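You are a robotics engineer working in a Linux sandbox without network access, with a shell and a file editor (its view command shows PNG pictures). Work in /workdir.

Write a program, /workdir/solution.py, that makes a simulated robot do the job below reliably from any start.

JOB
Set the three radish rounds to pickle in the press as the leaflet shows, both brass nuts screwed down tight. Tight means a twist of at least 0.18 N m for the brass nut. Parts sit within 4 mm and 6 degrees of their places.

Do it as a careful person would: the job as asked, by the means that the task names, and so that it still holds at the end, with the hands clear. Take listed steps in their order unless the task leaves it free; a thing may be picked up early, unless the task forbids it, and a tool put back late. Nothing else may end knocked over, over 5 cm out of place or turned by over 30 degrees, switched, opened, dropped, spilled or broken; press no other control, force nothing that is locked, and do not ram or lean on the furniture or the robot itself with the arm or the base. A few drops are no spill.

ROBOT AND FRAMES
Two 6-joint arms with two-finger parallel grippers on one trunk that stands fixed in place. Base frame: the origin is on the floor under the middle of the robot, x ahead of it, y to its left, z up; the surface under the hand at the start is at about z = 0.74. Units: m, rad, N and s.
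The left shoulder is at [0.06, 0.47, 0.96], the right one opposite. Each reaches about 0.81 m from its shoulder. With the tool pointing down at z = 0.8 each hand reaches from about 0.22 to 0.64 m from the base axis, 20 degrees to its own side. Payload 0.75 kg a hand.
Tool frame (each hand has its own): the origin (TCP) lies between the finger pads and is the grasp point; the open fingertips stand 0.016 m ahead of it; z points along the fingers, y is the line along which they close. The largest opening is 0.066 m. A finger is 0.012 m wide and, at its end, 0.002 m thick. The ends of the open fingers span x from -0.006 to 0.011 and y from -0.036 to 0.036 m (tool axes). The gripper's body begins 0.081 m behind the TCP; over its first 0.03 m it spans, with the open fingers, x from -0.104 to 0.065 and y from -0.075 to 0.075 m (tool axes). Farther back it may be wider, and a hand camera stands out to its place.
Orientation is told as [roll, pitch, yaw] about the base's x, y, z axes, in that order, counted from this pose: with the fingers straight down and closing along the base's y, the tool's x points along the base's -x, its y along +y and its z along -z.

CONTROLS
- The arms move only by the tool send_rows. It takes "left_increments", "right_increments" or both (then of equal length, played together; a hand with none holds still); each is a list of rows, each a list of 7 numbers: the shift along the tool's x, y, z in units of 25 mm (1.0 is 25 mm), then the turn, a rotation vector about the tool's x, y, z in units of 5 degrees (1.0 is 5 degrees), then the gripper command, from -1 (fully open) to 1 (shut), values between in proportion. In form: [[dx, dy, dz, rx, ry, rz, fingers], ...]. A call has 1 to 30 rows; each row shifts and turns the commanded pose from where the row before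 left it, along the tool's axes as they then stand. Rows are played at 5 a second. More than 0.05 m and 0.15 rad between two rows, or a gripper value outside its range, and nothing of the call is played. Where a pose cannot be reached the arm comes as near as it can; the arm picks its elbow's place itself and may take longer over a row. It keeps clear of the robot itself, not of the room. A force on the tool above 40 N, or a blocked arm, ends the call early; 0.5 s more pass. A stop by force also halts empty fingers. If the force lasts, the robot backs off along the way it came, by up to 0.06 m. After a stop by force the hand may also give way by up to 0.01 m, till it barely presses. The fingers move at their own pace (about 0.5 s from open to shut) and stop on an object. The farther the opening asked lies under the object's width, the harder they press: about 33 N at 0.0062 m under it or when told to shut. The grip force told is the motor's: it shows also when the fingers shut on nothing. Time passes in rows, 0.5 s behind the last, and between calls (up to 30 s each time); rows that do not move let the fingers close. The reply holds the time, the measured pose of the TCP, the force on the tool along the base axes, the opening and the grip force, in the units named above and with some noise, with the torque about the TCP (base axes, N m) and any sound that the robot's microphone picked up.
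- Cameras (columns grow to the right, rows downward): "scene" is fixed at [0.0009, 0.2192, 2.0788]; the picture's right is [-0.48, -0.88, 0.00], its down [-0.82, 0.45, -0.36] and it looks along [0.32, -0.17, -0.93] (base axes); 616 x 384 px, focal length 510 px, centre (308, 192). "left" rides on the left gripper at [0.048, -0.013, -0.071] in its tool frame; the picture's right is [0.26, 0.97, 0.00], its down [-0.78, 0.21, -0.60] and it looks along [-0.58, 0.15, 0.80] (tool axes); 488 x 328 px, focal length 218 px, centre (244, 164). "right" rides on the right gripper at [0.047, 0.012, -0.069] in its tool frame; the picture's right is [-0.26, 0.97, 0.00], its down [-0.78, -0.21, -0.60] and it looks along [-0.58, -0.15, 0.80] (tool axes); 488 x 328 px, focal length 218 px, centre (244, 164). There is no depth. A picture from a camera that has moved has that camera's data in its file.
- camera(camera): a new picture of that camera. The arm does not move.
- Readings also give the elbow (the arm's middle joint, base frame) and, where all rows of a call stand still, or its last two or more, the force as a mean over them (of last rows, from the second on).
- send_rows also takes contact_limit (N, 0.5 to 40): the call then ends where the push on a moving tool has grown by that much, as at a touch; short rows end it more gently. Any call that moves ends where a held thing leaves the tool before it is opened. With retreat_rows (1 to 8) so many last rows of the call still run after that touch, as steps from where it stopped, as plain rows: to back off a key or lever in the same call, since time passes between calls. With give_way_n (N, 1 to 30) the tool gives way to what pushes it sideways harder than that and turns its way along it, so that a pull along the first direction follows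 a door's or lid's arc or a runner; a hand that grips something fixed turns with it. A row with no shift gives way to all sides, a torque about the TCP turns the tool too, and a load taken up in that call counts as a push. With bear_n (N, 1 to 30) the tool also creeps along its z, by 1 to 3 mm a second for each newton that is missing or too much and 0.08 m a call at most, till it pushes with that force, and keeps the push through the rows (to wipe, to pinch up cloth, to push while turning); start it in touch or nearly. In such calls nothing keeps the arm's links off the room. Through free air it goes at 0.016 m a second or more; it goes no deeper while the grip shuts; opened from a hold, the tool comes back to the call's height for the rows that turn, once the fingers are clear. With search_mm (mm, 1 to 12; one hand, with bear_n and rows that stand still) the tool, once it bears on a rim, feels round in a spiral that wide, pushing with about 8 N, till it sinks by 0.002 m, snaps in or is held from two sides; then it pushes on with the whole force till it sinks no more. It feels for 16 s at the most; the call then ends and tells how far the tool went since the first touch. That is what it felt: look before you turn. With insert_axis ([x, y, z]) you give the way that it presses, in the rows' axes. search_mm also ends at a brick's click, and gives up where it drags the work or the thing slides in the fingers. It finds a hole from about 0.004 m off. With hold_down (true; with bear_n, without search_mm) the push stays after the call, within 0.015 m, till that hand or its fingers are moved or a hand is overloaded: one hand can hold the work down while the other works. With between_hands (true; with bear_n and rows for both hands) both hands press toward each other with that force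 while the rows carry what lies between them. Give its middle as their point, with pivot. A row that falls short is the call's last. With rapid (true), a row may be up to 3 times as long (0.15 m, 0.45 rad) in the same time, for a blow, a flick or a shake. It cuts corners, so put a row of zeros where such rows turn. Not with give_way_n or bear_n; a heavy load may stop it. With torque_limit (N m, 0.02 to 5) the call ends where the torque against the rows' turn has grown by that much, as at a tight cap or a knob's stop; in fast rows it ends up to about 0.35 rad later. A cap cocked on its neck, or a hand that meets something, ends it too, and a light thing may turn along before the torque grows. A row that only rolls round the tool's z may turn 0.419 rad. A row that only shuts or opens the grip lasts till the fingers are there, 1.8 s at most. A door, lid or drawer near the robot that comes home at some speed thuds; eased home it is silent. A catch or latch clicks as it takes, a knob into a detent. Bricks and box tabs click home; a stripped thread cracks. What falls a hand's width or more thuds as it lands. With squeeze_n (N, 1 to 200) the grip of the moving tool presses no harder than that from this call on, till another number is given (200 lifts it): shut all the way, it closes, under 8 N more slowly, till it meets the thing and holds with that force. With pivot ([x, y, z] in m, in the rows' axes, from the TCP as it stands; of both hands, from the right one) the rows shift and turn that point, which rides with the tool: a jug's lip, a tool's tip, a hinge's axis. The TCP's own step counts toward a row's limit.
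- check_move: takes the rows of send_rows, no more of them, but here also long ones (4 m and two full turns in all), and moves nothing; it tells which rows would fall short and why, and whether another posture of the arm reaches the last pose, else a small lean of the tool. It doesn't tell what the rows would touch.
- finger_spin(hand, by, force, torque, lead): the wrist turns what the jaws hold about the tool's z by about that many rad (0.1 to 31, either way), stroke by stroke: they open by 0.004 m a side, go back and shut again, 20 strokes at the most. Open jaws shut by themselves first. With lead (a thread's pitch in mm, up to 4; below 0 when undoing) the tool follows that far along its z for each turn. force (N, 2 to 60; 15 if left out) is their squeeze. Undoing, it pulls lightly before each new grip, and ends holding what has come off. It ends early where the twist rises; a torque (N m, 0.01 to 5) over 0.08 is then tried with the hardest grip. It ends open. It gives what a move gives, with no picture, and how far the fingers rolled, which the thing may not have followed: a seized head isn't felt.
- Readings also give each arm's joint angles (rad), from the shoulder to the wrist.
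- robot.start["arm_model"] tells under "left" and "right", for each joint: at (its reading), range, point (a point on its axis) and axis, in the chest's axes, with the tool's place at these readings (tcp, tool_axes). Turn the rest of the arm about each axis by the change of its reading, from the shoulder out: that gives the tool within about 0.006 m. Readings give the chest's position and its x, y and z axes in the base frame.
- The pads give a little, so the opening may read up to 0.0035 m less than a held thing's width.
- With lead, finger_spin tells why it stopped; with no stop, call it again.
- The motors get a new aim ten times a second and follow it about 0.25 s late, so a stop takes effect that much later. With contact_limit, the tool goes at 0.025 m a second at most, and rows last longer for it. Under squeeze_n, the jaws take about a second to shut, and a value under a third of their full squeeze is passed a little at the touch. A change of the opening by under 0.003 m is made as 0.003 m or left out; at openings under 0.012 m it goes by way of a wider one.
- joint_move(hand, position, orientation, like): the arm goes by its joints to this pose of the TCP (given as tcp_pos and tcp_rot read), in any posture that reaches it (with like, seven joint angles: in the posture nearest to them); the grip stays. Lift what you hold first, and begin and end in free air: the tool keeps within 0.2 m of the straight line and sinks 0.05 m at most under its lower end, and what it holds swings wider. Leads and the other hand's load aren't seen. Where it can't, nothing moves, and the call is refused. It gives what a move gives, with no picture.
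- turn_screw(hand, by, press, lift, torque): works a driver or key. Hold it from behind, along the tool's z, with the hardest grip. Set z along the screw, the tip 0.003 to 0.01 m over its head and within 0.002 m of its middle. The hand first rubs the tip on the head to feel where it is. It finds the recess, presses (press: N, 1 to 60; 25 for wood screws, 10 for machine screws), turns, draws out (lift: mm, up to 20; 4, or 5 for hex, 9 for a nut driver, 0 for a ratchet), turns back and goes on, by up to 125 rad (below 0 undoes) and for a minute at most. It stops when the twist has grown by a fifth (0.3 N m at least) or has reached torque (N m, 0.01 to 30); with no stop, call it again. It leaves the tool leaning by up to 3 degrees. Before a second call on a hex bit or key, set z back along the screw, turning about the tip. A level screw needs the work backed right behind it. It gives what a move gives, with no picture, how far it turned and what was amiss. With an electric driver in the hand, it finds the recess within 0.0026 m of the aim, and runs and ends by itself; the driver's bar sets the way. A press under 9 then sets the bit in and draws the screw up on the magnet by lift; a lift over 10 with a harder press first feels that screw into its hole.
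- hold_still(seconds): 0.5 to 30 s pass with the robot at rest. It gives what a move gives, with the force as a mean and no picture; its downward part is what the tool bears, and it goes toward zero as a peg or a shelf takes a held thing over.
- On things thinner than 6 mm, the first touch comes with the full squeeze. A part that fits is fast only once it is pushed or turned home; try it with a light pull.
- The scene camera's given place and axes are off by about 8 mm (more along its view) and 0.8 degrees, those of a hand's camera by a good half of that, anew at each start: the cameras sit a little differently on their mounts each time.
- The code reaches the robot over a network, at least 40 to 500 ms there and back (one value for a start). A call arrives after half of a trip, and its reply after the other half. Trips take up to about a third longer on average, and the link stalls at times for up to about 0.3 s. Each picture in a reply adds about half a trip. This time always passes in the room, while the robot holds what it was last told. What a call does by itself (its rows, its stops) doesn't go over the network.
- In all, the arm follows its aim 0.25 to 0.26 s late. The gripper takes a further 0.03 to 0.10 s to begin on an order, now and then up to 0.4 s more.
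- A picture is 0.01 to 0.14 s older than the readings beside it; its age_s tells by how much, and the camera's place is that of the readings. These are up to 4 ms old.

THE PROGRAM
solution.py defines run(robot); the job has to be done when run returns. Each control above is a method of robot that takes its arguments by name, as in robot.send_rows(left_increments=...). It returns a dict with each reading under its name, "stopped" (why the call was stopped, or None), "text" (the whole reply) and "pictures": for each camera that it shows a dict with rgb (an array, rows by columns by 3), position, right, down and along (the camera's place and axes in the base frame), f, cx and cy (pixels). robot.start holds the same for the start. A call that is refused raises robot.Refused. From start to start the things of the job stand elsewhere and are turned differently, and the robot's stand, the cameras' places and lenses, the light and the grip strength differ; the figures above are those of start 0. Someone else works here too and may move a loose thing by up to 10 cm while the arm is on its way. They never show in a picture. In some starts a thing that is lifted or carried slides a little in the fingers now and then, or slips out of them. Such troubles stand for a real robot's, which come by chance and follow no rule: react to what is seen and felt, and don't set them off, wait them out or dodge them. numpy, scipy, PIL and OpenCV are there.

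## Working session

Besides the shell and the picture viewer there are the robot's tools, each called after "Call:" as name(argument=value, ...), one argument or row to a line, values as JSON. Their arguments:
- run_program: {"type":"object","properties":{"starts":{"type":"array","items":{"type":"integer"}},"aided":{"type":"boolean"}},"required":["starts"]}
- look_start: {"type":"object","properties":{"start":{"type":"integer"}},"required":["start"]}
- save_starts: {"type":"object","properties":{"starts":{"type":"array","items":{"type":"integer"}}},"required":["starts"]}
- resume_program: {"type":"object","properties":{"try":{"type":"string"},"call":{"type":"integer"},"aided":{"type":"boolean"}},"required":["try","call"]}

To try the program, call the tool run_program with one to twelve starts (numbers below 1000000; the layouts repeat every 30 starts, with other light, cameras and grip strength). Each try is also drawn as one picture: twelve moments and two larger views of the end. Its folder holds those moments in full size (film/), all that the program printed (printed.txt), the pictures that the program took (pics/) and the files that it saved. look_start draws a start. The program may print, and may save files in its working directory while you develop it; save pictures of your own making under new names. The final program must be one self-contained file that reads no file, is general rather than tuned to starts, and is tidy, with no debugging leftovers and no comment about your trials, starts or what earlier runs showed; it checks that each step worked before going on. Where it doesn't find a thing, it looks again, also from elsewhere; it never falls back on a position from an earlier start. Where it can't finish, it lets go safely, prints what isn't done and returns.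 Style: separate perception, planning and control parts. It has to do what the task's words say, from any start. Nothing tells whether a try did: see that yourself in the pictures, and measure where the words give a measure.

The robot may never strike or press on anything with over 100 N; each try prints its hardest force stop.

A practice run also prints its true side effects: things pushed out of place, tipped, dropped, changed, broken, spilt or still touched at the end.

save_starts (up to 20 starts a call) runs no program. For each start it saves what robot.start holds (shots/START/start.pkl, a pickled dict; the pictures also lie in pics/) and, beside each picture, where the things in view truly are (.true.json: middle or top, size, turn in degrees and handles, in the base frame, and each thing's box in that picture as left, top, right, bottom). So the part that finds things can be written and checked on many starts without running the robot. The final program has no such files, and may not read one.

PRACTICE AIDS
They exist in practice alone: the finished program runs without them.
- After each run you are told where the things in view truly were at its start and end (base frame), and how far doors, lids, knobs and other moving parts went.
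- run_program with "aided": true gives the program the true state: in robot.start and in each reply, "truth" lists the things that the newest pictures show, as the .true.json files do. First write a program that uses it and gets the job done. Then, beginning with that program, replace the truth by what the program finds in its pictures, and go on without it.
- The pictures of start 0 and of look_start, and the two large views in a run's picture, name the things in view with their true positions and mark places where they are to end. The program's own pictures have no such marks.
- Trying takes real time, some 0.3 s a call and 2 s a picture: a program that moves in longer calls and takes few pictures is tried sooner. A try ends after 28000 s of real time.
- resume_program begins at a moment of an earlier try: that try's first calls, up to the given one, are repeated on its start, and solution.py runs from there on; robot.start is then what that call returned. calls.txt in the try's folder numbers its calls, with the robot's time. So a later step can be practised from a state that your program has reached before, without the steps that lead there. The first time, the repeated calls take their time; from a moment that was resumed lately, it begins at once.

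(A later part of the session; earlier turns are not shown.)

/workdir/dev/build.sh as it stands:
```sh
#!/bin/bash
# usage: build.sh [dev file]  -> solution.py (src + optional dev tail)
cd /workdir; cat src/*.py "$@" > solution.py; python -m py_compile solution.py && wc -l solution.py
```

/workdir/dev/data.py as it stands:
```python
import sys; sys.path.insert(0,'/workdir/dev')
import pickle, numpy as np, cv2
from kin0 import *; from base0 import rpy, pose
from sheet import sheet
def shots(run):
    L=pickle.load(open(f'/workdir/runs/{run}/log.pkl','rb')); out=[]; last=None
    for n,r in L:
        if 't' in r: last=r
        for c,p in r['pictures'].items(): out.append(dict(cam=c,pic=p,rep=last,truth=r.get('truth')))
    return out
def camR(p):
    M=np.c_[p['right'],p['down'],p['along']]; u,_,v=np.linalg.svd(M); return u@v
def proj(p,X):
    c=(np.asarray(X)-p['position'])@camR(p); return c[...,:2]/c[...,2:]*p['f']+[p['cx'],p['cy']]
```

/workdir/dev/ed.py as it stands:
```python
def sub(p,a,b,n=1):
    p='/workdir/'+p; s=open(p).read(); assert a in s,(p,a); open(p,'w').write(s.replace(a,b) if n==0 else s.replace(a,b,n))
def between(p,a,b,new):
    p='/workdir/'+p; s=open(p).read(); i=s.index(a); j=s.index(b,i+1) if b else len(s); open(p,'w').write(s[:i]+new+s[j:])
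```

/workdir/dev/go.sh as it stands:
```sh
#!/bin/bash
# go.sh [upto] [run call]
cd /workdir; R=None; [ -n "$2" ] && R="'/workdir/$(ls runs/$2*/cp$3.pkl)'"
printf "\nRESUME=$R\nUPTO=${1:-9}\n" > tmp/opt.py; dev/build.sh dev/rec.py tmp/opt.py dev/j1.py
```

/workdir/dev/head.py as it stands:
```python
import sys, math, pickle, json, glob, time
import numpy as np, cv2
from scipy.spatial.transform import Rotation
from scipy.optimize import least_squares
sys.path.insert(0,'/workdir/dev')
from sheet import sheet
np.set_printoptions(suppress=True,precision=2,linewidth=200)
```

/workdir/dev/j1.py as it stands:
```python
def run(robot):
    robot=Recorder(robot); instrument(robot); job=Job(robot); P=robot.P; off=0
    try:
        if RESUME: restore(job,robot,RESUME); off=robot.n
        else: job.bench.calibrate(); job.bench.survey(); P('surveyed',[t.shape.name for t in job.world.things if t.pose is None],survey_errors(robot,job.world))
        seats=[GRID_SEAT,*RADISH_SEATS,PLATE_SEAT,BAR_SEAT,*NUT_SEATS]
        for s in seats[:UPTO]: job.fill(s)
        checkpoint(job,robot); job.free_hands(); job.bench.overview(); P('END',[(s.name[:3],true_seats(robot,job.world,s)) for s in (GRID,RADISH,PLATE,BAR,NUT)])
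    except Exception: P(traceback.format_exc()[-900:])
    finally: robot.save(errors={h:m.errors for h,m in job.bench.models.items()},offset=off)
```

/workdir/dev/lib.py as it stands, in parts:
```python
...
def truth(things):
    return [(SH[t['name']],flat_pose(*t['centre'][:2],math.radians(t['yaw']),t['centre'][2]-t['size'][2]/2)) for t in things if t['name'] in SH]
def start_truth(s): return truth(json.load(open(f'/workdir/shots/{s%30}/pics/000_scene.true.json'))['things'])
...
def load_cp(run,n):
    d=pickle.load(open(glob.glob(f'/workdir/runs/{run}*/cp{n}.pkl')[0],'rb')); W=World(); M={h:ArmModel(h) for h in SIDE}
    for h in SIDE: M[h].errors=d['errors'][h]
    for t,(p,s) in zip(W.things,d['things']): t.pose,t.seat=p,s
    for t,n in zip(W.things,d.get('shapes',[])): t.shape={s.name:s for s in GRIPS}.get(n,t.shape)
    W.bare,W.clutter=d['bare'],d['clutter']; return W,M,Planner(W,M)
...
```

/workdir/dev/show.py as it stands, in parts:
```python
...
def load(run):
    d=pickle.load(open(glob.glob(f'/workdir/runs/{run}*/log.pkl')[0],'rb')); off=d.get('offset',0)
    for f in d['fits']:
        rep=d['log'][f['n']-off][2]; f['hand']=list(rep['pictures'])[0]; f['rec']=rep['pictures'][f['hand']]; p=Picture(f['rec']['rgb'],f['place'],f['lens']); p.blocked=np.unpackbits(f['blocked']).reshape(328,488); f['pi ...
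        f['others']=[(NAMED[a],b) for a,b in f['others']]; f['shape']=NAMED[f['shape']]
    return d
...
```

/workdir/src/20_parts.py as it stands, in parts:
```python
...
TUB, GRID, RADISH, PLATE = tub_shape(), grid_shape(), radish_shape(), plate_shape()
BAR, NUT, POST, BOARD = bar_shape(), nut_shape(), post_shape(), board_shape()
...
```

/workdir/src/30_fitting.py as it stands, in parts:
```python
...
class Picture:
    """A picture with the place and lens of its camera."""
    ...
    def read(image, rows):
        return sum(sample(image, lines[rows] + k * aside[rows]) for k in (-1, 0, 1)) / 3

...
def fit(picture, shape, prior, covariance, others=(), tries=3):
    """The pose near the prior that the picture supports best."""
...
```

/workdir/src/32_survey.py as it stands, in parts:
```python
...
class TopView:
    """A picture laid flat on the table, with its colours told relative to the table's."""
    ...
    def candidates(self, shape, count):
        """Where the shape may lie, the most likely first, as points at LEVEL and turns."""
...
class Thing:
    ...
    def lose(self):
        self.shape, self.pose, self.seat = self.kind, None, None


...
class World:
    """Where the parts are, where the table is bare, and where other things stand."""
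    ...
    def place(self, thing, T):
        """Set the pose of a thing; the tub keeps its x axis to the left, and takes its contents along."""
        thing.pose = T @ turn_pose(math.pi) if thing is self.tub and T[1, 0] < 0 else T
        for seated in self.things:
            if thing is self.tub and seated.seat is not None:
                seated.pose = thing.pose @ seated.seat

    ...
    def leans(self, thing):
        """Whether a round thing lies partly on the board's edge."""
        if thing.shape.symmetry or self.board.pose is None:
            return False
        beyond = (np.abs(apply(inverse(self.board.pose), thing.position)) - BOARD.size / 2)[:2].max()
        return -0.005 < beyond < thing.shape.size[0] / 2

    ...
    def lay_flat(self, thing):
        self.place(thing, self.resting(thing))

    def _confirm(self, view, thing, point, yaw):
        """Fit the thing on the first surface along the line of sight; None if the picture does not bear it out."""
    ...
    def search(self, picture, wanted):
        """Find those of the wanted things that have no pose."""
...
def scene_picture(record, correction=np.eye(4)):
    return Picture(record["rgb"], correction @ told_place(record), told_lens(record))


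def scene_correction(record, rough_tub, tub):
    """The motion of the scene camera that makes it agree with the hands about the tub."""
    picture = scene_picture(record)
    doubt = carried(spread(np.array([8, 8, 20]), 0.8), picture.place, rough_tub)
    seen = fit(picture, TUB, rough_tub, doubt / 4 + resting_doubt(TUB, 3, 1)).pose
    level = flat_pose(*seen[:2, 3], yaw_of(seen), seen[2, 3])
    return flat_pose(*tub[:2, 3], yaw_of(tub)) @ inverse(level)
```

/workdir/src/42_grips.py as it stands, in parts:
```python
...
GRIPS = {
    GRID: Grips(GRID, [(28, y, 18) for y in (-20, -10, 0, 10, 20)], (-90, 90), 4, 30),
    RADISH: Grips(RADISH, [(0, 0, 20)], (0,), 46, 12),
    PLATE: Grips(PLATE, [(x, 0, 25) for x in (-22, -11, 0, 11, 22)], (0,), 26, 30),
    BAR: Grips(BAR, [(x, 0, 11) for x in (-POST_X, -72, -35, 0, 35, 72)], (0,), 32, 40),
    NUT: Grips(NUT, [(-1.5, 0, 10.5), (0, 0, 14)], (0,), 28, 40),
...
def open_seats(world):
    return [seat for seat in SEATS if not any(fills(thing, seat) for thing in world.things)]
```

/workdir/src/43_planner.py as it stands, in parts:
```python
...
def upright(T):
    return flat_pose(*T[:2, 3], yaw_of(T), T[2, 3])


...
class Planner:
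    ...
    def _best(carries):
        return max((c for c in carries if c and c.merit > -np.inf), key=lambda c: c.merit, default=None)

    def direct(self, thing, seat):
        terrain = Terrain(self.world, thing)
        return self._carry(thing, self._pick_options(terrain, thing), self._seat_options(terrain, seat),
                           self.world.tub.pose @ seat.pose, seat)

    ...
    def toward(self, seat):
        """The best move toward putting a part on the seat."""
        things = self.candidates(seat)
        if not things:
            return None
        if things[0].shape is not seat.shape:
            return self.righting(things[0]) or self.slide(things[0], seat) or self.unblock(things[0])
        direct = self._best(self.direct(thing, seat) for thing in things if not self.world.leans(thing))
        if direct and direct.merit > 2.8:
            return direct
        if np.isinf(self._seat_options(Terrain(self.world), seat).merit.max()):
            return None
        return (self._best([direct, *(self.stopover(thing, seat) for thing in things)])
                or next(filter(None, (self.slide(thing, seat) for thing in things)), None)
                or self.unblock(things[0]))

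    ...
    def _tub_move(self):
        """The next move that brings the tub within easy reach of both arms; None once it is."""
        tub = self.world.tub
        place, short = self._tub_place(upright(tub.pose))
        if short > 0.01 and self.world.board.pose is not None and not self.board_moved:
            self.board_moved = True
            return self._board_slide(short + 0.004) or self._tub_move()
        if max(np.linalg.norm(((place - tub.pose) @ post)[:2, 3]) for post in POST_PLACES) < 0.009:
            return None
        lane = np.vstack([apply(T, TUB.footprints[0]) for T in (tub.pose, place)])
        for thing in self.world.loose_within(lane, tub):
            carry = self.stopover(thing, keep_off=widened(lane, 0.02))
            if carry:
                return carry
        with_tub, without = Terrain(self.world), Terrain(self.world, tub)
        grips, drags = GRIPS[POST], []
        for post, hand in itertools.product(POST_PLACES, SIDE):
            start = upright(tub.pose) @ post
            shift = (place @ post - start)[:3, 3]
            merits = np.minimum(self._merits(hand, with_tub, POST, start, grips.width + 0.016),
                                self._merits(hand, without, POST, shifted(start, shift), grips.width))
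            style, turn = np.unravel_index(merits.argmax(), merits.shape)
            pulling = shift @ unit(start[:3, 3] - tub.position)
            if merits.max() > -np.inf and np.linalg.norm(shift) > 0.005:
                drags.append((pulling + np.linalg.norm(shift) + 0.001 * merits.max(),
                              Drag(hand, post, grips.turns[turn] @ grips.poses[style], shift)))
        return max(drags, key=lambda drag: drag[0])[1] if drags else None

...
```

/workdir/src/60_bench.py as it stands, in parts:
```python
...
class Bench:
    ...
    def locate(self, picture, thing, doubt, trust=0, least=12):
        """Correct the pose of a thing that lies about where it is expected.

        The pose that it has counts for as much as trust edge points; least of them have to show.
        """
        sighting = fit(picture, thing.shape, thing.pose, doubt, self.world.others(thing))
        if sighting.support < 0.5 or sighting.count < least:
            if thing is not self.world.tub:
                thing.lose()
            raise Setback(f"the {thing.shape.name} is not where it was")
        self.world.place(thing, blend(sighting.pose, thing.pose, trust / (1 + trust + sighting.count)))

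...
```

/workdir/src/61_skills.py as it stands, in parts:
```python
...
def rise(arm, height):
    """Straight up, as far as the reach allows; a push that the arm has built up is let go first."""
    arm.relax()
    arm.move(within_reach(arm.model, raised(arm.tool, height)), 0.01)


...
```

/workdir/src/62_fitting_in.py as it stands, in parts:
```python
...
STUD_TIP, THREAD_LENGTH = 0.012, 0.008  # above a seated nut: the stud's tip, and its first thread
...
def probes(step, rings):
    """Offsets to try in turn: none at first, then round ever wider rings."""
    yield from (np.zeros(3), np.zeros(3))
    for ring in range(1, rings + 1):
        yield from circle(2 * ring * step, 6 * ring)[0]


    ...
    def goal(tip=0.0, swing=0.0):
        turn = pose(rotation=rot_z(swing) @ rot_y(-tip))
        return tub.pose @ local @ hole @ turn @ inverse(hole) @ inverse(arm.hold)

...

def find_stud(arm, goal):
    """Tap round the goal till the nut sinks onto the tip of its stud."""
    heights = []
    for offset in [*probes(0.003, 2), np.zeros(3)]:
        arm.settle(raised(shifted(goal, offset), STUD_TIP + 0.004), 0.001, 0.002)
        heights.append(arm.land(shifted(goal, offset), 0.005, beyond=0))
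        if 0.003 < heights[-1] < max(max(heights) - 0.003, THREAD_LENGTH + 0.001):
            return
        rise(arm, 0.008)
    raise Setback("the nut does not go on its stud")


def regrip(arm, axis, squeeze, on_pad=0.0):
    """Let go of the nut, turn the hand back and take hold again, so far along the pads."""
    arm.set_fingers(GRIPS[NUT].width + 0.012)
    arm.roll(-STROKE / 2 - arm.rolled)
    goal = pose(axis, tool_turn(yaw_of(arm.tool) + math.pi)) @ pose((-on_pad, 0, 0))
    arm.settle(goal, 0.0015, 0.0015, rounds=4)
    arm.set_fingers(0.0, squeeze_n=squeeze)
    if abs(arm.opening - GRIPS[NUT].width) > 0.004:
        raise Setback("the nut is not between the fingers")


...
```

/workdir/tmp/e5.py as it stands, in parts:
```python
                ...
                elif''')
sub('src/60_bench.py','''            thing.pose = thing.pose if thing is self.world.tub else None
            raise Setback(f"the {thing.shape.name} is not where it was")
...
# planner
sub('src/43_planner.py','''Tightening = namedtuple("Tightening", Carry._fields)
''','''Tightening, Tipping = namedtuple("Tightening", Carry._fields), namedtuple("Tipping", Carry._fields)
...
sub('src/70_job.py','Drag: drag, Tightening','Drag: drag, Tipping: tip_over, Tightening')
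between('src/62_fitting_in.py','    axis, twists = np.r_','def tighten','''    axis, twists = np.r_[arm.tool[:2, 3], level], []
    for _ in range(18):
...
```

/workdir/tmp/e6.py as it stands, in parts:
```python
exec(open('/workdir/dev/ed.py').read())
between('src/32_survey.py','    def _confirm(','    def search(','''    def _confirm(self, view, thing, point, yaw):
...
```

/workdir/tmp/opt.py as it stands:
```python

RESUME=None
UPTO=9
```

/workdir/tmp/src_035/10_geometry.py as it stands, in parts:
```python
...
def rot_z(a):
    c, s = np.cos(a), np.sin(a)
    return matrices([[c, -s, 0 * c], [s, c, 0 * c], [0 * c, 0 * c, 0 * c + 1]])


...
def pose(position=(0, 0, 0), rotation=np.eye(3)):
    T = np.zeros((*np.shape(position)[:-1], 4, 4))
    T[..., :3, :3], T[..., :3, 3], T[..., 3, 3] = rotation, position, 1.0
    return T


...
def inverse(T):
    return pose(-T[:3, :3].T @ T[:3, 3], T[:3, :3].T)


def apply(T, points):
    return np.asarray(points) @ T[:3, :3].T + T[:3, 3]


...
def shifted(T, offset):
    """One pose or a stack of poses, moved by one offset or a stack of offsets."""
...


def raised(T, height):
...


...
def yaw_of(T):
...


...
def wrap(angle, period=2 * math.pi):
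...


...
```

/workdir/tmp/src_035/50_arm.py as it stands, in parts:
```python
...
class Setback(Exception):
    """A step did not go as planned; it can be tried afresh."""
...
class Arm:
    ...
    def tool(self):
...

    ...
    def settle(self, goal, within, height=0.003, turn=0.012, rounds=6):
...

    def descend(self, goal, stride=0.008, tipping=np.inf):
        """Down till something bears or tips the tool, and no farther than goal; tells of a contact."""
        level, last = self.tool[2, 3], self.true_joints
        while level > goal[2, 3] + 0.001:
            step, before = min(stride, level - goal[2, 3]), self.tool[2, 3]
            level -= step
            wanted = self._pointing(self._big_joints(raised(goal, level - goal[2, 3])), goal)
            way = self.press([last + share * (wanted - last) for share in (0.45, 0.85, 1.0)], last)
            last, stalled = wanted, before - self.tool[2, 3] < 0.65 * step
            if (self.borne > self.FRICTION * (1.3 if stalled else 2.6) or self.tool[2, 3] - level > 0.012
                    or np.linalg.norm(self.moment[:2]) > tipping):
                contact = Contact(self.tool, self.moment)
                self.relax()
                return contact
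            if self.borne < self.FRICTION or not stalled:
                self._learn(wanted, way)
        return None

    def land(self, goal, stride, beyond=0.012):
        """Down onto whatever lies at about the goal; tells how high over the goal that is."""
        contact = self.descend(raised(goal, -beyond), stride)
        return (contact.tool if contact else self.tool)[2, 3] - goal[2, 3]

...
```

```bash
cd /workdir && sed -n 130,290p src/32_survey.py; cat dev/lib.py; ls runs/039_start10/ | tr '\n' ' '
```

```text
        return self.pose[:3, 3]

    def lose(self):
        self.shape, self.pose, self.seat = self.kind, None, None


def resting_doubt(shape, shift_mm, turn_deg):
    """Covariance of a thing that lies flat. No picture tells the tilt of a round one."""
    height, tilt = (1.5, 0.6) if shape.symmetry else (3.0, 0.2)
    return spread(np.array([shift_mm, shift_mm, height]), np.array([tilt, tilt, turn_deg]))


def fit_in_hand(picture, shape, tool, hold, widths):
    """Fit a held thing; a wider search is believed only if it does clearly better."""
    doubt = spread(np.array([2.5, 1.0, 3.0]), np.array([1.5, 3.0, 1.5]) if shape.symmetry else 0.1)
    doubt, best = carried(doubt, tool, tool @ hold), None
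    for width in widths:
        sighting = fit(picture, shape, tool @ hold, width ** 2 * doubt)
        if best is None or sighting.count > 1.08 * best.count + 3:
            best = sighting
        if best.support > 0.92:
            break
    return best


def fit_nut(picture, T, others):
    """The shape that tells best on which side a nut near T lies, and its sighting."""
    guesses = [(NUT, 0), (UPTURNED_NUT, 0), *((FALLEN_NUT, k * math.pi / 6) for k in range(12))]
    found = [(shape, fit(picture, shape, T @ turn_pose(yaw), resting_doubt(shape, 6, 12), others, tries=2))
             for shape, yaw in guesses]
    return max(found, key=lambda pair: pair[1].count * pair[1].support ** 3)


class World:
    """Where the parts are, where the table is bare, and where other things stand."""

    def __init__(self):
        self.tub, self.grid, self.plate = Thing(TUB), Thing(GRID), Thing(PLATE)
        self.bar, self.board = Thing(BAR), Thing(BOARD)
        self.radishes, self.nuts = [Thing(RADISH) for _ in range(3)], [Thing(NUT) for _ in range(2)]
        self.things = [self.tub, self.board, self.grid, self.plate, self.bar, *self.radishes, *self.nuts]
        self.bare = self.clutter = None

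    def others(self, *excluded):
        return [(t.shape, t.pose) for t in self.things if t.pose is not None and t not in excluded]

    def missing(self):
        return [t for t in self.things if t.pose is None and t is not self.board]

    def loose_within(self, points, *excluded):
        """The parts, not yet in place, that reach into the hull of these points; nearest first."""
        def outline(corners):
            return cv2.convexHull(np.float32(corners[:, :2] / MM))

        loose = [t for t in self.things[2:] if t.pose is not None and t.seat is None and t not in excluded and
                 cv2.intersectConvexConvex(outline(points), outline(apply(t.pose, t.shape.corners)))[0]]
        return sorted(loose, key=lambda t: np.linalg.norm(t.position - points.mean(0)))

    def place(self, thing, T):
        """Set the pose of a thing; the tub keeps its x axis to the left, and takes its contents along."""
        thing.pose = T @ turn_pose(math.pi) if thing is self.tub and T[1, 0] < 0 else T
        for seated in self.things:
            if thing is self.tub and seated.seat is not None:
                seated.pose = thing.pose @ seated.seat

    def put(self, thing, seat):
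        """Note that a thing has this pose along the tub's axes."""
        thing.seat, thing.pose = seat, self.tub.pose @ seat

    def level_under(self, point, thing):
        """Height of whatever the thing would rest on with its middle over this point."""
        tops = [(t.pose[2, 3], t.shape.top_at(apply(inverse(t.pose), point))) for t in self.things
                if t.pose is not None and t is not thing and (t.shape.symmetry or t.seat is not None)]
        return max((base + top for base, top in tops if top and thing.shape not in (TUB, BOARD)), default=TABLE_Z)

    def in_tub(self, thing):
        return (np.abs(apply(inverse(self.tub.pose), thing.position)[:2]) < GRID.size[:2] / 2).all()

    def leans(self, thing):
        """Whether a round thing lies partly on the board's edge."""
        if thing.shape.symmetry or self.board.pose is None:
            return False
        beyond = (np.abs(apply(inverse(self.board.pose), thing.position)) - BOARD.size / 2)[:2].max()
        return -0.005 < beyond < thing.shape.size[0] / 2

    def resting(self, thing):
        """A thing's pose without the tilt and the height that one viewpoint has made out."""
        return flat_pose(*thing.position[:2], yaw_of(thing.pose), self.level_under(thing.position, thing))

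    def lay_flat(self, thing):
        self.place(thing, self.resting(thing))

    def _confirm(self, view, thing, point, yaw):
        """Fit the thing on the first surface along the line of sight; None if the picture does not bear it out."""
        eye, shape = view.picture.place[:3, 3], thing.shape
        for level in TABLE_Z + np.arange(110, -1, -2) * MM:
            top = level + shape.centres[0, 2] + shape.slabs[0, 2]
            T = flat_pose(*(eye + (point - eye) * (eye[2] - top) / (eye[2] - point[2]))[:2], yaw, level)
            if 0 <= self.level_under(T[:3, 3], thing) - level < 0.003:
                break
        sighting = fit(view.picture, shape, T, resting_doubt(shape, 6, 4), self.others(thing), tries=2)
        return sighting if sighting.support > 0.45 and sighting.count >= 12 else None

    def search(self, picture, wanted):
        """Find those of the wanted things that have no pose."""
        view = TopView(picture)
        for shape in dict.fromkeys(t.shape for t in wanted if t.pose is None):
            kin = [t for t in self.things if t.kind is shape]
            for point, yaw in view.candidates(shape, len(kin) + 2):
                thing = next((t for t in kin if t.pose is None and t in wanted), None)
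                sighting = thing and self._confirm(view, thing, point, yaw)
                if sighting and all(np.linalg.norm((t.pose - sighting.pose)[:2, 3]) > 0.7 * shape.size[0]
                                    for t in kin if t.pose is not None):
                    self.place(thing, sighting.pose)

    def renew(self, picture):
        """Drop the poses that the picture does not bear out, and search for those things."""
        for thing in self.things:
            if thing.pose is not None and thing.seat is None:
                sighting = fit(picture, thing.shape, thing.pose, resting_doubt(thing.shape, 5, 3),
                               self.others(thing), tries=1)
                if sighting.support < 0.45 or sighting.count < 12:
                    thing.lose()
                elif np.abs(apply(sighting.pose - thing.pose, thing.shape.corners)).max() > 0.006:
                    self.place(thing, sighting.pose)
        self.search(picture, self.things)

    def chart(self, picture):
        """Take what is neither table nor one of the parts for clutter to be kept clear of."""
        view = TopView(picture)
        parts, eye = np.zeros_like(view.top), picture.place[:3, 3]
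        for shape, T in self.others():
            corners = apply(T, shape.corners)
            thrown = eye + (corners - eye) * (eye[2] - view.LEVEL) / (eye[2] - corners[:, 2:])
            cv2.fillConvexPoly(parts, view.RASTER.hull(np.vstack([corners, thrown])), 1)
        ahead = view.points[..., 0]
        clutter = ~view.table & ((view.top > 0) | (ahead > 0.36))
        clutter = cv2.morphologyEx(clutter.astype(np.uint8), cv2.MORPH_CLOSE, view.RASTER.disc(0.006))
        clutter[cv2.dilate(parts, view.RASTER.disc(0.012)) > 0] = 0
        clutter = cv2.morphologyEx(clutter, cv2.MORPH_OPEN, view.RASTER.disc(0.015))
        depth = cv2.distanceTransform(clutter, cv2.DIST_L2, 3) * view.RASTER.cell
        # One picture gives no heights: broad things count as taller, and the back as a wall.
        self.clutter = np.maximum(clutter * (TABLE_Z + 0.055 + 0.3 * depth), TABLE_Z + 1.5 * (ahead - BACK))
        self.bare = (view.top > 0) & (self.clutter <= TABLE_Z)


def scene_picture(record, correction=np.eye(4)):
    return Picture(record["rgb"], correction @ told_place(record), told_lens(record))


def scene_correction(record, rough_tub, tub):
    """The motion of the scene camera that makes it agree with the hands about the tub."""
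    picture = scene_picture(record)
    doubt = carried(spread(np.array([8, 8, 20]), 0.8), picture.place, rough_tub)
    seen = fit(picture, TUB, rough_tub, doubt / 4 + resting_doubt(TUB, 3, 1)).pose
    level = flat_pose(*seen[:2, 3], yaw_of(seen), seen[2, 3])
    return flat_pose(*tub[:2, 3], yaw_of(tub)) @ inverse(level)
import os; os.environ.setdefault('OMP_NUM_THREADS','1')
exec(open('/workdir/dev/head.py').read())
for _f in sorted(glob.glob('/workdir/src/*.py')): exec(compile(open(_f).read(),_f,'exec'))
from data import shots
def mkshot(s):
    h=s['cam']; return Shot(h,s['pic']['rgb'],told_lens(s['pic']),joints_for(h,read_pose(s['rep'],h)),s['rep'][h+'_opening'])
SH={'press tub':TUB,'drain grid':GRID,'radish round':RADISH,'pressing plate':PLATE,'cross bar':BAR,'brass nut':NUT,'small cutting board':BOARD}
def truth(things):
    return [(SH[t['name']],flat_pose(*t['centre'][:2],math.radians(t['yaw']),t['centre'][2]-t['size'][2]/2)) for t in things if t['name'] in SH]
def start_truth(s): return truth(json.load(open(f'/workdir/shots/{s%30}/pics/000_scene.true.json'))['things'])
def overlay(pic,items,z=1,im=None):
    if im is None:
        im=cv2.resize(np.ascontiguousarray(pic.rgb[:,:,::-1]).astype(np.uint8),None,fx=z,fy=z,interpolation=cv2.INTER_CUBIC)
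    P=lambda u:tuple(np.round((u+.5)*z-.5).clip(-1e4,1e4).astype(int))
    for shape,T,m in items:
        for u in pic.project(T,shape.point[visible_edges(pic,shape,T,())[0]]): cv2.circle(im,P(u),0 if z<2 else 1,(0,0,255),-1)
        if m is not None:
            for u in m.pixel: cv2.circle(im,P(u),0 if z<2 else 1,(255,0,255) if shape is GRID else (0,255,0),-1)
    return im
def load_cp(run,n):
    d=pickle.load(open(glob.glob(f'/workdir/runs/{run}*/cp{n}.pkl')[0],'rb')); W=World(); M={h:ArmModel(h) for h in SIDE}
    for h in SIDE: M[h].errors=d['errors'][h]
    for t,(p,s) in zip(W.things,d['things']): t.pose,t.seat=p,s
    for t,n in zip(W.things,d.get('shapes',[])): t.shape={s.name:s for s in GRIPS}.get(n,t.shape)
    W.bare,W.clutter=d['bare'],d['clutter']; return W,M,Planner(W,M)
np.set_printoptions(suppress=True,precision=2,linewidth=200)
calls.txt cp116.pkl cp157.pkl cp198.pkl cp221.pkl cp24.pkl cp241.pkl cp265.pkl cp287.pkl cp311.pkl cp348.pkl cp374.pkl cp399.pkl cp424.pkl cp43.pkl cp447.pkl cp471.pkl cp494.pkl cp518.pkl cp541.pkl cp564.pkl cp587.pkl cp610.pkl cp648.pkl cp67.pkl cp676.pkl cp695.pkl cp731.pkl cp768.pkl cp873.pkl cp89.pkl cp946.pkl dev.txt film film.png log.pkl pics printed.txt solution.py 
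```

```bash
cd /workdir && cat > tmp/t.py <<'E'
exec(open('/workdir/dev/lib.py').read())
for n in (198,221,241,265,287,311,348,374,399,424,494,587,610):
    W,M,P=load_cp('039_start10',n)
    seat=[s for s in open_seats(W) if s.shape is RADISH][0]
    print(n,'board',W.board.position*1e3,round(math.degrees(yaw_of(W.board.pose))),BOARD.size*1e3,[(t.position*1e3,W.leans(t),(apply(inverse(W.board.pose),t.position)*1e3)[:2],(lambda d:d and round(d.merit,1))(P.direct(t,seat))) for t in P.candidates(seat)])
E
python tmp/t.py; grep -n "def board_shape" -A8 src/20_parts.py
```

```text
198 board [352.8  -28.44 736.1 ] 77 [200.  66.   6.] [(array([308.03, -12.19, 743.61]), np.True_, array([ 6.02, 47.3 ]), np.float64(4.1)), (array([341.37,  91.88, 741.35]), np.True_, array([114.86,  37.75]), np.float64(2.8))]
221 board [352.8  -28.44 736.1 ] 77 [200.  66.   6.] [(array([321.18, -23.37, 746.75]), np.True_, array([-1.97, 32.02]), np.float64(4.1)), (array([341.37,  91.88, 741.35]), np.True_, array([114.86,  37.75]), np.float64(2.8))]
241 board [352.8  -28.44 736.1 ] 77 [200.  66.   6.] [(array([321.33, -25.7 , 742.1 ]), np.True_, array([-4.23, 31.33]), np.float64(4.1)), (array([341.37,  91.88, 741.35]), np.True_, array([114.86,  37.75]), np.float64(2.8))]
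265 board [352.8  -28.44 736.1 ] 77 [200.  66.   6.] [(array([311.28, -23.58, 743.88]), np.True_, array([-4.38, 41.61]), np.float64(4.1)), (array([341.37,  91.88, 741.35]), np.True_, array([114.86,  37.75]), np.float64(2.8))]
287 board [352.8  -28.44 736.1 ] 77 [200.  66.   6.] [(array([317.43, -18.35, 745.09]), np.True_, array([ 2.09, 36.77]), np.float64(4.1)), (array([341.37,  91.88, 741.35]), np.True_, array([114.86,  37.75]), np.float64(2.8))]
311 board [352.8  -28.44 736.1 ] 77 [200.  66.   6.] [(array([333.27,  -3.91, 746.46]), np.False_, array([19.68, 24.52]), np.float64(4.1)), (array([341.37,  91.88, 741.35]), np.True_, array([114.86,  37.75]), np.float64(2.8))]
348 board [352.8  -28.44 736.1 ] 77 [200.  66.   6.] [(array([341.37,  91.88, 741.35]), np.True_, array([114.86,  37.75]), np.float64(4.1))]
374 board [352.8  -28.44 736.1 ] 77 [200.  66.   6.] [(array([347.42,  92.13, 745.15]), np.True_, array([116.47,  31.91]), np.float64(4.1))]
399 board [352.8  -28.44 736.1 ] 77 [200.  66.   6.] [(array([347.52,  90.95, 743.94]), np.True_, array([115.33,  31.55]), np.float64(4.1))]
424 board [352.8  -28.44 736.1 ] 77 [200.  66.   6.] [(array([348.07,  91.08, 743.2 ]), np.True_, array([115.57,  31.04]), np.float64(4.1))]
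494 board [352.8  -28.44 736.1 ] 77 [200.  66.   6.] [(array([362.12,  75.15, 744.93]), np.True_, array([103.15,  13.83]), np.float64(4.1))]
587 board [352.8  -28.44 736.1 ] 77 [200.  66.   6.] [(array([344.47,  75.98, 744.93]), np.True_, array([100.06,  31.23]), np.float64(4.1))]
610 board [352.8  -28.44 736.1 ] 77 [200.  66.   6.] [(array([347.55,  59.52, 747.35]), np.False_, array([84.7 , 24.61]), np.float64(4.1))]
179:def board_shape():
180-    shape = Shape("cutting board", math.pi)
181-    shape.block((0, 0, 0), 200, 66, 6, "blue")
182-    return shape.finish()
183-
184-
185-TUB, GRID, RADISH, PLATE = tub_shape(), grid_shape(), radish_shape(), plate_shape()
186-BAR, NUT, POST, BOARD = bar_shape(), nut_shape(), post_shape(), board_shape()
187-UPTURNED_NUT = toppled_nut_shape("upturned nut", 0, np.eye(4))
```

```bash
cd /workdir && cat > tmp/t.py <<'E'
exec(open('/workdir/dev/lib.py').read())
import collections
for f in sorted(glob.glob('/workdir/runs/03[7-9]*/log.pkl')):
    d=pickle.load(open(f,'rb')); by=collections.defaultdict(list)
    for x in d['fits']:
        if 'nut' in x['shape']: by[x['n']].append(x)
    for n,xs in by.items():
        if len(xs)<14: continue
        rep=d['log'][n-d.get('offset',0)][2]; rec=list(rep['pictures'].values())[0]; x=xs[0]
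        pic=Picture(rec['rgb'],x['place'],x['lens']); pic.blocked=np.unpackbits(x['blocked'])[:pic.blocked.size].reshape(pic.blocked.shape).astype(pic.blocked.dtype)
        S={s.name:s for s in (*GRIPS,TUB,BOARD)}; others=[(S[a],b) for a,b in x['others']]
        out={}
        for y in xs[:14]:
            s=fit(pic,S[y['shape']],y['prior'],y['cov'],others,2); k=y['shape'][:3]; v=(round(s.count*s.support**3),round(s.support,2),round(s.count))
            out[k]=max(out.get(k,(0,)),v)
        t=min([t for t in x['truth'] if t['name']=='brass nut'],key=lambda t:np.linalg.norm(np.array(t['centre'])-x['prior'][:3,3]),default={})
        print(f.split('/')[-2],n,out,t.get('tilt'),np.round((np.array(t.get('centre',0))-x['prior'][:3,3])*1e3))
E
python tmp/t.py; grep -n "class Picture" -A25 src/30_fitting.py
```

```text
038_start6 459 {'nut': (20, np.float64(0.76), 47), 'upt': (121, np.float64(1.02), 114), 'fal': (15, np.float64(0.73), 39)} 180 [ 2. -4.  9.]
038_start6 466 {'nut': (3, np.float64(0.48), 29), 'upt': (67, np.float64(0.88), 97), 'fal': (9, np.float64(0.74), 23)} 180 [ 0. -4.  9.]
038_start6 488 {'nut': (4, np.float64(0.5), 28), 'upt': (6, np.float64(0.5), 50), 'fal': (20, np.float64(0.88), 30)} 90 [-2. -1. 15.]
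038_start6 512 {'nut': (44, np.float64(0.92), 57), 'upt': (17, np.float64(0.65), 61), 'fal': (15, np.float64(0.74), 38)} 0 [4. 1. 9.]
039_start10 652 {'nut': (36, np.float64(0.91), 47), 'upt': (15, np.float64(0.65), 54), 'fal': (12, np.float64(0.7), 35)} 0 [-10.   3.   9.]
039_start10 771 {'nut': (38, np.float64(0.89), 55), 'upt': (16, np.float64(0.65), 59), 'fal': (14, np.float64(0.72), 37)} 0 [-9.  4.  9.]
039_start10 877 {'nut': (31, np.float64(0.84), 52), 'upt': (10, np.float64(0.56), 54), 'fal': (16, np.float64(0.75), 39)} 0 [-9. -1.  9.]
039_start11 275 {'nut': (35, np.float64(0.86), 54), 'upt': (14, np.float64(0.61), 59), 'fal': (12, np.float64(0.59), 57)} 0 [-6. -1.  9.]
039_start11 393 {'nut': (57, np.float64(0.98), 61), 'upt': (17, np.float64(0.65), 62), 'fal': (9, np.float64(0.65), 34)} 0 [-3. -1.  9.]
039_start11 484 {'nut': (15, np.float64(0.7), 44), 'upt': (7, np.float64(0.52), 50), 'fal': (12, np.float64(0.69), 36)} 0 [-4. -5. 12.]
039_start11 558 {'nut': (0, np.float64(0.18), 11), 'upt': (0, np.float64(0.12), 19), 'fal': (0, np.float64(0.27), 16)} 0 [  10. -228.   10.]
039_start7 264 {'nut': (41, np.float64(0.9), 56), 'upt': (17, np.float64(0.66), 61), 'fal': (22, np.float64(0.82), 40)} 0 [1. 9. 9.]
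039_start7 382 {'nut': (29, np.float64(0.83), 51), 'upt': (12, np.float64(0.6), 57), 'fal': (13, np.float64(0.7), 37)} 0 [2. 6. 9.]
039_start7 470 {'nut': (23, np.float64(0.78), 48), 'upt': (9, np.float64(0.55), 52), 'fal': (8, np.float64(0.62), 33)} 0 [-2.  3.  9.]
039_start9 261 {'nut': (46, np.float64(0.93), 58), 'upt': (14, np.float64(0.63), 58), 'fal': (16, np.float64(0.76), 38)} 0 [-0.  2.  9.]
039_start9 285 {'nut': (47, np.float64(0.94), 58), 'upt': (20, np.float64(0.67), 67), 'fal': (24, np.float64(0.82), 42)} 0 [-1.  2.  9.]
039_start9 405 {'nut': (22, np.float64(0.77), 48), 'upt': (11, np.float64(0.58), 55), 'fal': (18, np.float64(0.77), 41)} 0 [-2.  1.  9.]
039_start9 490 {'nut': (24, np.float64(0.79), 49), 'upt': (4, np.float64(0.45), 45), 'fal': (31, np.float64(0.75), 74)} 0 [-1.  2.  9.]
039_start9 501 {'nut': (17, np.float64(0.72), 45), 'upt': (8, np.float64(0.53), 52), 'fal': (24, np.float64(0.7), 69)} 0 [1. 0. 9.]
039_start9 527 {'nut': (0, np.float64(0.12), 7), 'upt': (0, np.float64(0.12), 18), 'fal': (1, np.float64(0.35), 26)} 0 [-50.  92.  -5.]
039_start9 538 {'nut': (0, np.float64(0.31), 14), 'upt': (0, np.float64(0.17), 15), 'fal': (1, np.float64(0.33), 33)} 0 [-59. 103.  -5.]
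039_start9 565 {'nut': (0, np.float64(0.23), 12), 'upt': (0, np.float64(0.12), 11), 'fal': (5, np.float64(0.5), 42)} 0 [-78. 183. -50.]
18:class Picture:
19-    """A picture with the place and lens of its camera."""
20-
21-    def __init__(self, rgb, place, lens):
22-        self.rgb = np.asarray(rgb, np.float32)
23-        self.place, self.lens = place, np.array(lens, float)
24-        self.blocked = np.zeros(self.rgb.shape[:2], np.uint8)
25-        self.blocked[:2], self.blocked[-2:], self.blocked[:, :2], self.blocked[:, -2:] = 1, 1, 1, 1
26-        self._logs, self._cues = cv2.split(np.log(self.rgb + 8)), {}
27-
28-    def cue(self, name):
29-        if name not in self._cues:
30-            self._cues[name] = CUES[name](*self._logs)
31-        return self._cues[name]
32-
33-    def pixels(self, points):
34-        """Pixels of points that are given along the camera's axes."""
35-        return points[..., :2] / np.maximum(points[..., 2:], 0.002) * self.lens[0] + self.lens[1:]
36-
37-    def project(self, T, points):
38-        return self.pixels(apply(inverse(self.place) @ T, points))
39-
40-    def block(self, T, hulls, margin):
41-        """Leave out the part of the picture that these convex hulls cover."""
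42-        for hull in hulls:
43-            outline = cv2.convexHull(np.clip(self.project(T, hull), -9000, 9000).astype(np.int32))
```

```bash
cd /workdir && cat > tmp/e.py <<'E'
exec(open('/workdir/dev/ed.py').read())
sub('src/50_arm.py','''    def descend(self, goal, stride=0.008, tipping=np.inf):
        """Down till something bears or tips the tool, and no farther than goal; tells of a contact."""
''','''    def descend(self, goal, stride=0.008, tipping=np.inf, gently=True):
        """Down till something bears or tips the tool, and no farther than goal; tells of a contact."""
''')
sub('src/50_arm.py','''            if (self.borne > self.FRICTION * (1.3 if stalled else 2.6) or self.tool[2, 3] - level > 0.012
                    or np.linalg.norm(self.moment[:2]) > tipping):''','''            if (self.borne > self.FRICTION * (1.3 if stalled and gently else 2.6)
                    or self.tool[2, 3] - level > 0.012 or np.linalg.norm(self.moment[:2]) > tipping):''')
sub('src/50_arm.py','''    def land(self, goal, stride, beyond=0.012):''','''    def land(self, goal, stride, beyond=0.012, gently=True):''')
sub('src/50_arm.py','''self.descend(raised(goal, -beyond), stride)''','''self.descend(raised(goal, -beyond), stride, gently=gently)''')
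between('src/62_fitting_in.py','def find_stud','def regrip','''def find_stud(arm, goal):
    """Tap the stud's tip beside the goal, then on and round the goal, till the nut sinks onto it."""
    aside, tip = 0.005 * goal[:3, 1], -np.inf
    for offset in (aside, np.zeros(3), -aside, *probes(0.003, 2)):
        arm.settle(raised(shifted(goal, offset), STUD_TIP + 0.004), 0.001, 0.002)
        height = arm.land(shifted(goal, offset), 0.004, beyond=0.008, gently=False)
        if height < tip - 0.0035:
            return
        tip = max(tip, height)
        rise(arm, 0.008)
    raise Setback("the nut does not go on its stud")


''')
sub('src/32_survey.py','''    """The shape that tells best on which side a nut near T lies, and its sighting."""''','''    """The shape that tells best on which side a nut near T lies, and its sighting; in doubt, upright."""''')
sub('src/32_survey.py','''key=lambda pair: pair[1].count * pair[1].support ** 3)''','''key=lambda pair: pair[1].count * pair[1].support ** 3 * (2.5 if pair[0] is NUT else 1))''')
between('src/32_survey.py','    def search(self','    def renew','''    def search(self, picture, wanted):
        """Find those of the wanted things that have no pose. Clear sightings go first."""
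        def apart(sighting, poses, distance):
            return all(T is None or np.linalg.norm((T - sighting.pose)[:2, 3]) > distance for T in poses)

        view = TopView(picture)
        for shape in dict.fromkeys(t.shape for t in wanted if t.pose is None):
            kin = [t for t in self.things if t.kind is shape]
            lacking = [t for t in kin if t.pose is None and t in wanted]
            found = [self._confirm(view, lacking[0], *place) for place in view.candidates(shape, len(kin) + 2)]
            clear = [s for s in found if s and s.support >= 0.75]
            doubtful = [s for s in found if s and s.support < 0.75 and apart(s, self.refuted, 0.015)]
            for sighting in clear + doubtful:
                if lacking and apart(sighting, [t.pose for t in kin], 0.7 * shape.size[0]):
                    self.place(lacking.pop(0), sighting.pose)

''')
sub('src/32_survey.py','''        self.bare = self.clutter = None
''','''        self.bare = self.clutter = None
        self.refuted = []  # poses at which a close look has found nothing
''')
sub('src/60_bench.py','''            if thing is not self.world.tub:
                thing.lose()''','''            if thing is not self.world.tub:
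                self.world.refuted.append(thing.pose)
                thing.lose()''')
sub('src/43_planner.py','''        tub = self.world.tub
        self.world.lay_flat(tub)
''','''        tub = self.world.tub
        for thing in self.world.things:
            if thing.pose is not None and thing.seat is None:
                self.world.lay_flat(thing)
''')
sub('src/43_planner.py','''        direct = self._best(self.direct(thing, seat) for thing in things if not self.world.leans(thing))''','''        direct = self._best(self.direct(t, seat) for t in things if t.stopovers > 1 or not self.world.leans(t))''')
E
python tmp/e.py; cat dev/ed.py; grep -n "def between" dev/ed.py; ls dev; sed -n 1,128p src/32_survey.py
```

```text
def sub(p,a,b,n=1):
    p='/workdir/'+p; s=open(p).read(); assert a in s,(p,a); open(p,'w').write(s.replace(a,b) if n==0 else s.replace(a,b,n))
def between(p,a,b,new):
    p='/workdir/'+p; s=open(p).read(); i=s.index(a); j=s.index(b,i+1) if b else len(s); open(p,'w').write(s[:i]+new+s[j:])
3:def between(p,a,b,new):
b1.py
base0.py
bot1.py
build.sh
c1.py
cal.py
d1.py
data.py
design.py
dims.py
ed.py
fing.py
fit0.py
fmask.py
geo.py
go.sh
head.py
j1.py
kin0.py
lay.py
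lib.py
m1.py
m2.py
n1.py
p1.py
rec.py
refit.py
s1.py
s2.py
sheet.py
show.py
sum.py
t1.py
t2.py
t3.py
t4.py
t5.py
t6.py
t7.py
t8.py
tq.py
tq2.py
trace.py
wire.py
x1.py


# ======================================================================================
# Perception: finding things on the table
# ======================================================================================

BACK = 0.715  # the work area ends this far ahead


class Raster:
    """Square cells over the work area; rows run along x and columns along y."""

    ORIGIN, EXTENT = np.array([0.12, -0.66]), np.array([0.72, 1.32])

    def __init__(self, cell):
        self.cell = cell
        self.shape = tuple(np.round(self.EXTENT / cell).astype(int))

    def points(self, z):
        cells = np.dstack(np.indices(self.shape))
        return np.dstack([self.ORIGIN + (cells + 0.5) * self.cell, np.full(self.shape, z)])

    def cells(self, points):
        cells = ((points[..., :2] - self.ORIGIN) / self.cell).astype(np.int32)
        return cells[..., 0].clip(0, self.shape[0] - 1), cells[..., 1].clip(0, self.shape[1] - 1)

    def hull(self, points):
        cells = (points[:, :2] - self.ORIGIN) / self.cell - 0.5
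        return cv2.convexHull(np.round(cells[:, ::-1]).astype(np.int32))

    def resampled(self, image):
        return cv2.resize(image.astype(np.float32), self.shape[::-1], interpolation=cv2.INTER_NEAREST)

    def disc(self, radius):
        return cv2.getStructuringElement(cv2.MORPH_ELLIPSE, (2 * round(radius / self.cell) + 1,) * 2)


def ramp(values, low, high):
    return np.clip((values - low) / (high - low), 0, 1).astype(np.float32)


class TopView:
    """A picture laid flat on the table, with its colours told relative to the table's."""

    RASTER, LEVEL = Raster(0.003), TABLE_Z + 0.014

    def __init__(self, picture):
        self.picture = picture
        self.points = self.RASTER.points(self.LEVEL)
        pixels = picture.project(np.eye(4), self.points)
        self.seen = sample(picture.blocked, pixels) == 0
        logs = np.log(sample(cv2.GaussianBlur(picture.rgb, (0, 0), 0.7), pixels) + 8)
        colours = np.dstack([logs[..., 0] - logs[..., 1], logs[..., 2] - logs[..., 1], logs[..., 1]])
        middle = (np.abs(self.points[..., :2] - [0.49, 0]) < [0.2, 0.33]).all(2) & self.seen
        pale = colours[middle & (colours[..., 2] > 4.5) & (colours[..., 0] < 0.04)]
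        table = np.median(pale, axis=0) if len(pale) else np.zeros(3)
        red, blue, light = np.moveaxis(colours - table, 2, 0)
        self.whiteness = (blue + light).astype(np.float32)
        self.classes = {
            "brown": ramp(red, 0.14, 0.26) * ramp(-light, 0.1, 0.22),
            "green": ramp(-red, 0.2, 0.35) * ramp(-blue, 0.15, 0.3),
            "tan": ramp(red - blue, 0.1, 0.25) * ramp(light, -0.45, -0.3) * ramp(red, -0.06, 0),
            "gold": ramp(-blue, 0.33, 0.5) * ramp(red, -0.2, -0.05) * ramp(light, -0.8, -0.55),
            "blue": ramp(blue - red, 0.18, 0.3) * ramp(blue, 0.02, 0.12),
        }
        painted = (np.abs(red) < 0.085) & (np.abs(blue) < 0.11) & (np.abs(light + 0.15) < 0.5)
        wooden = (np.abs(red - 0.1) < 0.1) & (np.abs(blue + 0.2) < 0.2) & (np.abs(light) < 0.35)
        smooth = np.hypot(*np.gradient(self.whiteness)) < 0.035
        self.table = (painted | wooden & (self.points[..., 1] < 0)) & smooth & self.seen
        self.top = self._table_top(painted & self.seen)
        reach = np.min([np.linalg.norm(self.points[..., :2] - s[:2], axis=2)
                        for s in SHOULDER.values()], axis=0)
        self.area = (self.top > 0) & self.seen & (reach < 0.80) & (self.points[..., 0] < 0.76)

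    def _table_top(self, painted):
        """The hull of the broad patches that have the table's colour."""
        painted = cv2.morphologyEx(painted.astype(np.uint8), cv2.MORPH_OPEN, self.RASTER.disc(0.012))
        _, labels, stats, _ = cv2.connectedComponentsWithStats(painted)
        broad = self.points[(painted > 0) & (stats[labels, cv2.CC_STAT_AREA] > 600)]
        top = np.zeros_like(painted)
        return cv2.fillConvexPoly(top, self.RASTER.hull(broad), 1) if len(broad) else top

    def _mean(self, image, stencil):
        stencil = stencil.astype(np.float32) / stencil.sum()
        seen = self.seen.astype(np.float32)
        return cv2.filter2D(image * seen, -1, stencil) / np.maximum(cv2.filter2D(seen, -1, stencil), 0.6)

    def _scores(self, shape, yaw):
        """How well the shape, so turned, matches at each cell."""
        half = math.ceil((shape.size[0] / 2 + 0.03) / self.RASTER.cell)
        offsets = (np.dstack(np.indices((2 * half + 1,) * 2)) - half) * self.RASTER.cell
        local = offsets @ rot_z(yaw)[:2, :2]
        outside = ((np.abs(local) - shape.size[:2] / 2).max(2) if shape.symmetry
                   else np.linalg.norm(local, axis=2) - shape.size[0] / 2)
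        inside, ring = outside < -0.002, (outside > 0.003) & (outside < 0.012)
        if shape is RADISH:
            sector = np.arctan2(local[..., 1], local[..., 0]) // (math.pi / 3)
            around = np.sort([self._mean(self.whiteness, ring & (sector == k)) for k in range(-3, 3)], 0)
            contrast = self._mean(self.whiteness, inside) - (around[-1] + around[-2]) / 2
            return 4 * np.minimum(contrast, self._mean(self.whiteness, inside) + 0.2)
        if shape is TUB:
            inside &= (np.abs(local) > [0.09, 0.046]).any(2)
        image = self.classes[CUE_NAMES[shape.cue[0]]]
        return self._mean(image, inside) - self._mean(image, ring)

    def candidates(self, shape, count):
        """Where the shape may lie, the most likely first, as points at LEVEL and turns."""
        yaws = np.arange(0, shape.symmetry or 0.01, math.pi / 24)
        scores = np.array([self._scores(shape, yaw) for yaw in yaws])
        best, found = scores.max(0) * self.area, []
        while len(found) < count and best.max() > 0.22:
            cell = np.unravel_index(best.argmax(), best.shape)
            found.append((self.points[cell], yaws[scores[:, cell[0], cell[1]].argmax()]))
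            best[np.linalg.norm(self.points - self.points[cell], axis=2) < 0.7 * shape.size[1]] = 0
        return found


class Thing:
    """A part on the table; seat is its pose along the tub's axes once it is in place.

    Its shape is that of its kind, unless it has toppled.
    """

    def __init__(self, kind):
        self.kind, self.shape, self.pose, self.seat = kind, kind, None, None
        self.stopovers = self.attempts = 0  # how often it was put down on the way, and in the tub

    @property
```

```bash
cd /workdir && cat dev/s1.py dev/s2.py | head -50; ls shots | wc -l
```

```text
exec(open('/workdir/dev/lib.py').read())
recs=[(int(f.split('start')[1].split('/')[0]),pickle.load(open(f,'rb'))['scene']) for f in sorted(glob.glob('runs/01[04]*/log.pkl'))]
recs+=[(s,pickle.load(open(f'shots/{s}/start.pkl','rb'))['pictures']['scene']) for s in range(30)]
ims=[]
for s,r in recs:
    t0=time.time(); W=World(); W.search(scene_picture(r),[W.tub]); tr=start_truth(s); tub=[T for sh,T in tr if sh is TUB][0]
    if W.tub.pose is None or np.linalg.norm((W.tub.pose-tub)[:2,3])>.06: print(s,'no tub',W.tub.pose is None); continue
    if abs(wrap(yaw_of(tub)-yaw_of(W.tub.pose)))>1: tub=tub@pose(rotation=rot_z(math.pi))
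    e0=(W.tub.pose-tub)[:2,3]*1e3; p=scene_picture(r,scene_correction(r,W.tub.pose,tub)); W.tub.pose=tub; W.search(p,W.things); W.chart(p); o=[]
    for t in W.things[1:]:
        if t.pose is None: o.append(t.shape.name[:2]+'-'); continue
        d,T=min(((np.linalg.norm((T-t.pose)[:2,3]),T) for sh,T in tr if sh is t.shape),key=lambda x:x[0]); o.append(f'{t.shape.name[:2]}{d*1e3:.0f}')
    print(s,e0.round(),*o,round(time.time()-t0,1))
    v=TopView(p); im=sample(r['rgb'],p.project(np.eye(4),v.points))[:,:,::-1].copy(); im[W.clutter>0]//=2; im[W.bare,0]=255; ims.append(im[::-1,::-1].copy())
sheet(ims[:4]+ims[-8:],4,'tmp/a.png')
exec(open('/workdir/dev/lib.py').read())
recs=[(int(f.split('start')[1].split('/')[0]),pickle.load(open(f,'rb'))['scene']) for f in sorted(glob.glob('runs/01[04]*/log.pkl'))][:4]
recs+=[(s,pickle.load(open(f'shots/{s}/start.pkl','rb'))['pictures']['scene']) for s in (16,29,1,11)]
ims=[]
for s,r in recs:
    W=World(); tr=start_truth(s); p=scene_picture(r); W.search(p,W.things); W.chart(p)
    v=TopView(p); im=sample(r['rgb'],p.project(np.eye(4),v.points))[:,:,::-1].copy(); im[W.clutter>TABLE_Z]//=2; im[W.bare,0]=255; ims.append(im[::-1,::-1].copy())
sheet(ims,4,'tmp/a.png')
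30
```

```bash
cd /workdir && cat > dev/s3.py <<'E'
exec(open('/workdir/dev/lib.py').read())
# first surveys of all logged runs: every scene picture taken with parked arms before the first move
recs=[]
for f in sorted(glob.glob('runs/0[3-9]*/log.pkl')):
    d=pickle.load(open(f,'rb'))
    if not isinstance(d,dict) or d.get('offset') or 'log' not in d: continue
    r=[rep for n,kw,rep in d['log'][:30] if n=='camera' and kw['camera']=='scene']
    if r: recs.append((f.split('/')[1],r[0]['pictures']['scene'],truth(r[0]['truth']) if r[0].get('truth') else start_truth(int(f.split('start')[1].split('/')[0]))))
recs+=[(s,pickle.load(open(f'shots/{s}/start.pkl','rb'))['pictures']['scene'],start_truth(s)) for s in range(30)]
for s,r,tr in recs:
    t0=time.time(); W=World(); W.search(scene_picture(r),[W.tub]); tub=[T for sh,T in tr if sh is TUB][0]
    if W.tub.pose is None or np.linalg.norm((W.tub.pose-tub)[:2,3])>.06: print(s,'no tub',W.tub.pose is None); continue
    if abs(wrap(yaw_of(tub)-yaw_of(W.tub.pose)))>1: tub=tub@pose(rotation=rot_z(math.pi))
    p=scene_picture(r,scene_correction(r,W.tub.pose,tub)); W.tub.pose=tub; W.search(p,W.things); o=[]
    for t in W.things[1:]:
        if t.pose is None: o.append(t.shape.name[:2]+'-'); continue
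        d=min((np.linalg.norm((T-t.pose)[:2,3]) for sh,T in tr if sh is t.shape),default=9)
        if d>.008: o.append(f'{t.shape.name[:2]}{d*1e3:.0f}')
    print(s,*o,end=' | ')
E
python dev/s3.py
```

```text
032_start0 cu9000 | 032_start1 cu9000 | 032_start2 cu9000 | 032_start3 cu9000 | 035_start0 cu9000 | 035_start3 cu9000 | 035_start5 cu9000 | 035_start8 cu9000 | 036_start0 cu9000 | 036_start1 cu9000 | 036_start5 cu9000 | 037_start1 cu9000 | 037_start2 cu9000 | 037_start4 cu9000 | 037_start6 cu9000 | 039_start10 cu9000 | 039_start11 cu9000 | 039_start7 cu9000 | 039_start9 cu9000 | 0 no tub True
1 nu673 | 2 ra352 | 3 ra515 nu860 | 4 | 5 cu26 | 6 cu- | 7 no tub False
8 cu66 ra124 | 9 cu- | 10 ra194 ra653 nu868 | 11 no tub True
12 cu41 ra161 ra266 | 13 nu784 | 14 ra471 | 15 cu- ra186 | 16 cu- | 17 no tub True
18 | 19 nu751 | 20 nu803 | 21 gr- | 22 no tub True
23 ba792 nu863 | 24 cu20 ra17 | 25 ra227 ra239 | 26 ra259 | 27 no tub False
28 ba319 | 29 no tub False
```

```bash
cd /workdir && dev/go.sh 9 039_start9 401
```

```text
2572 solution.py
```

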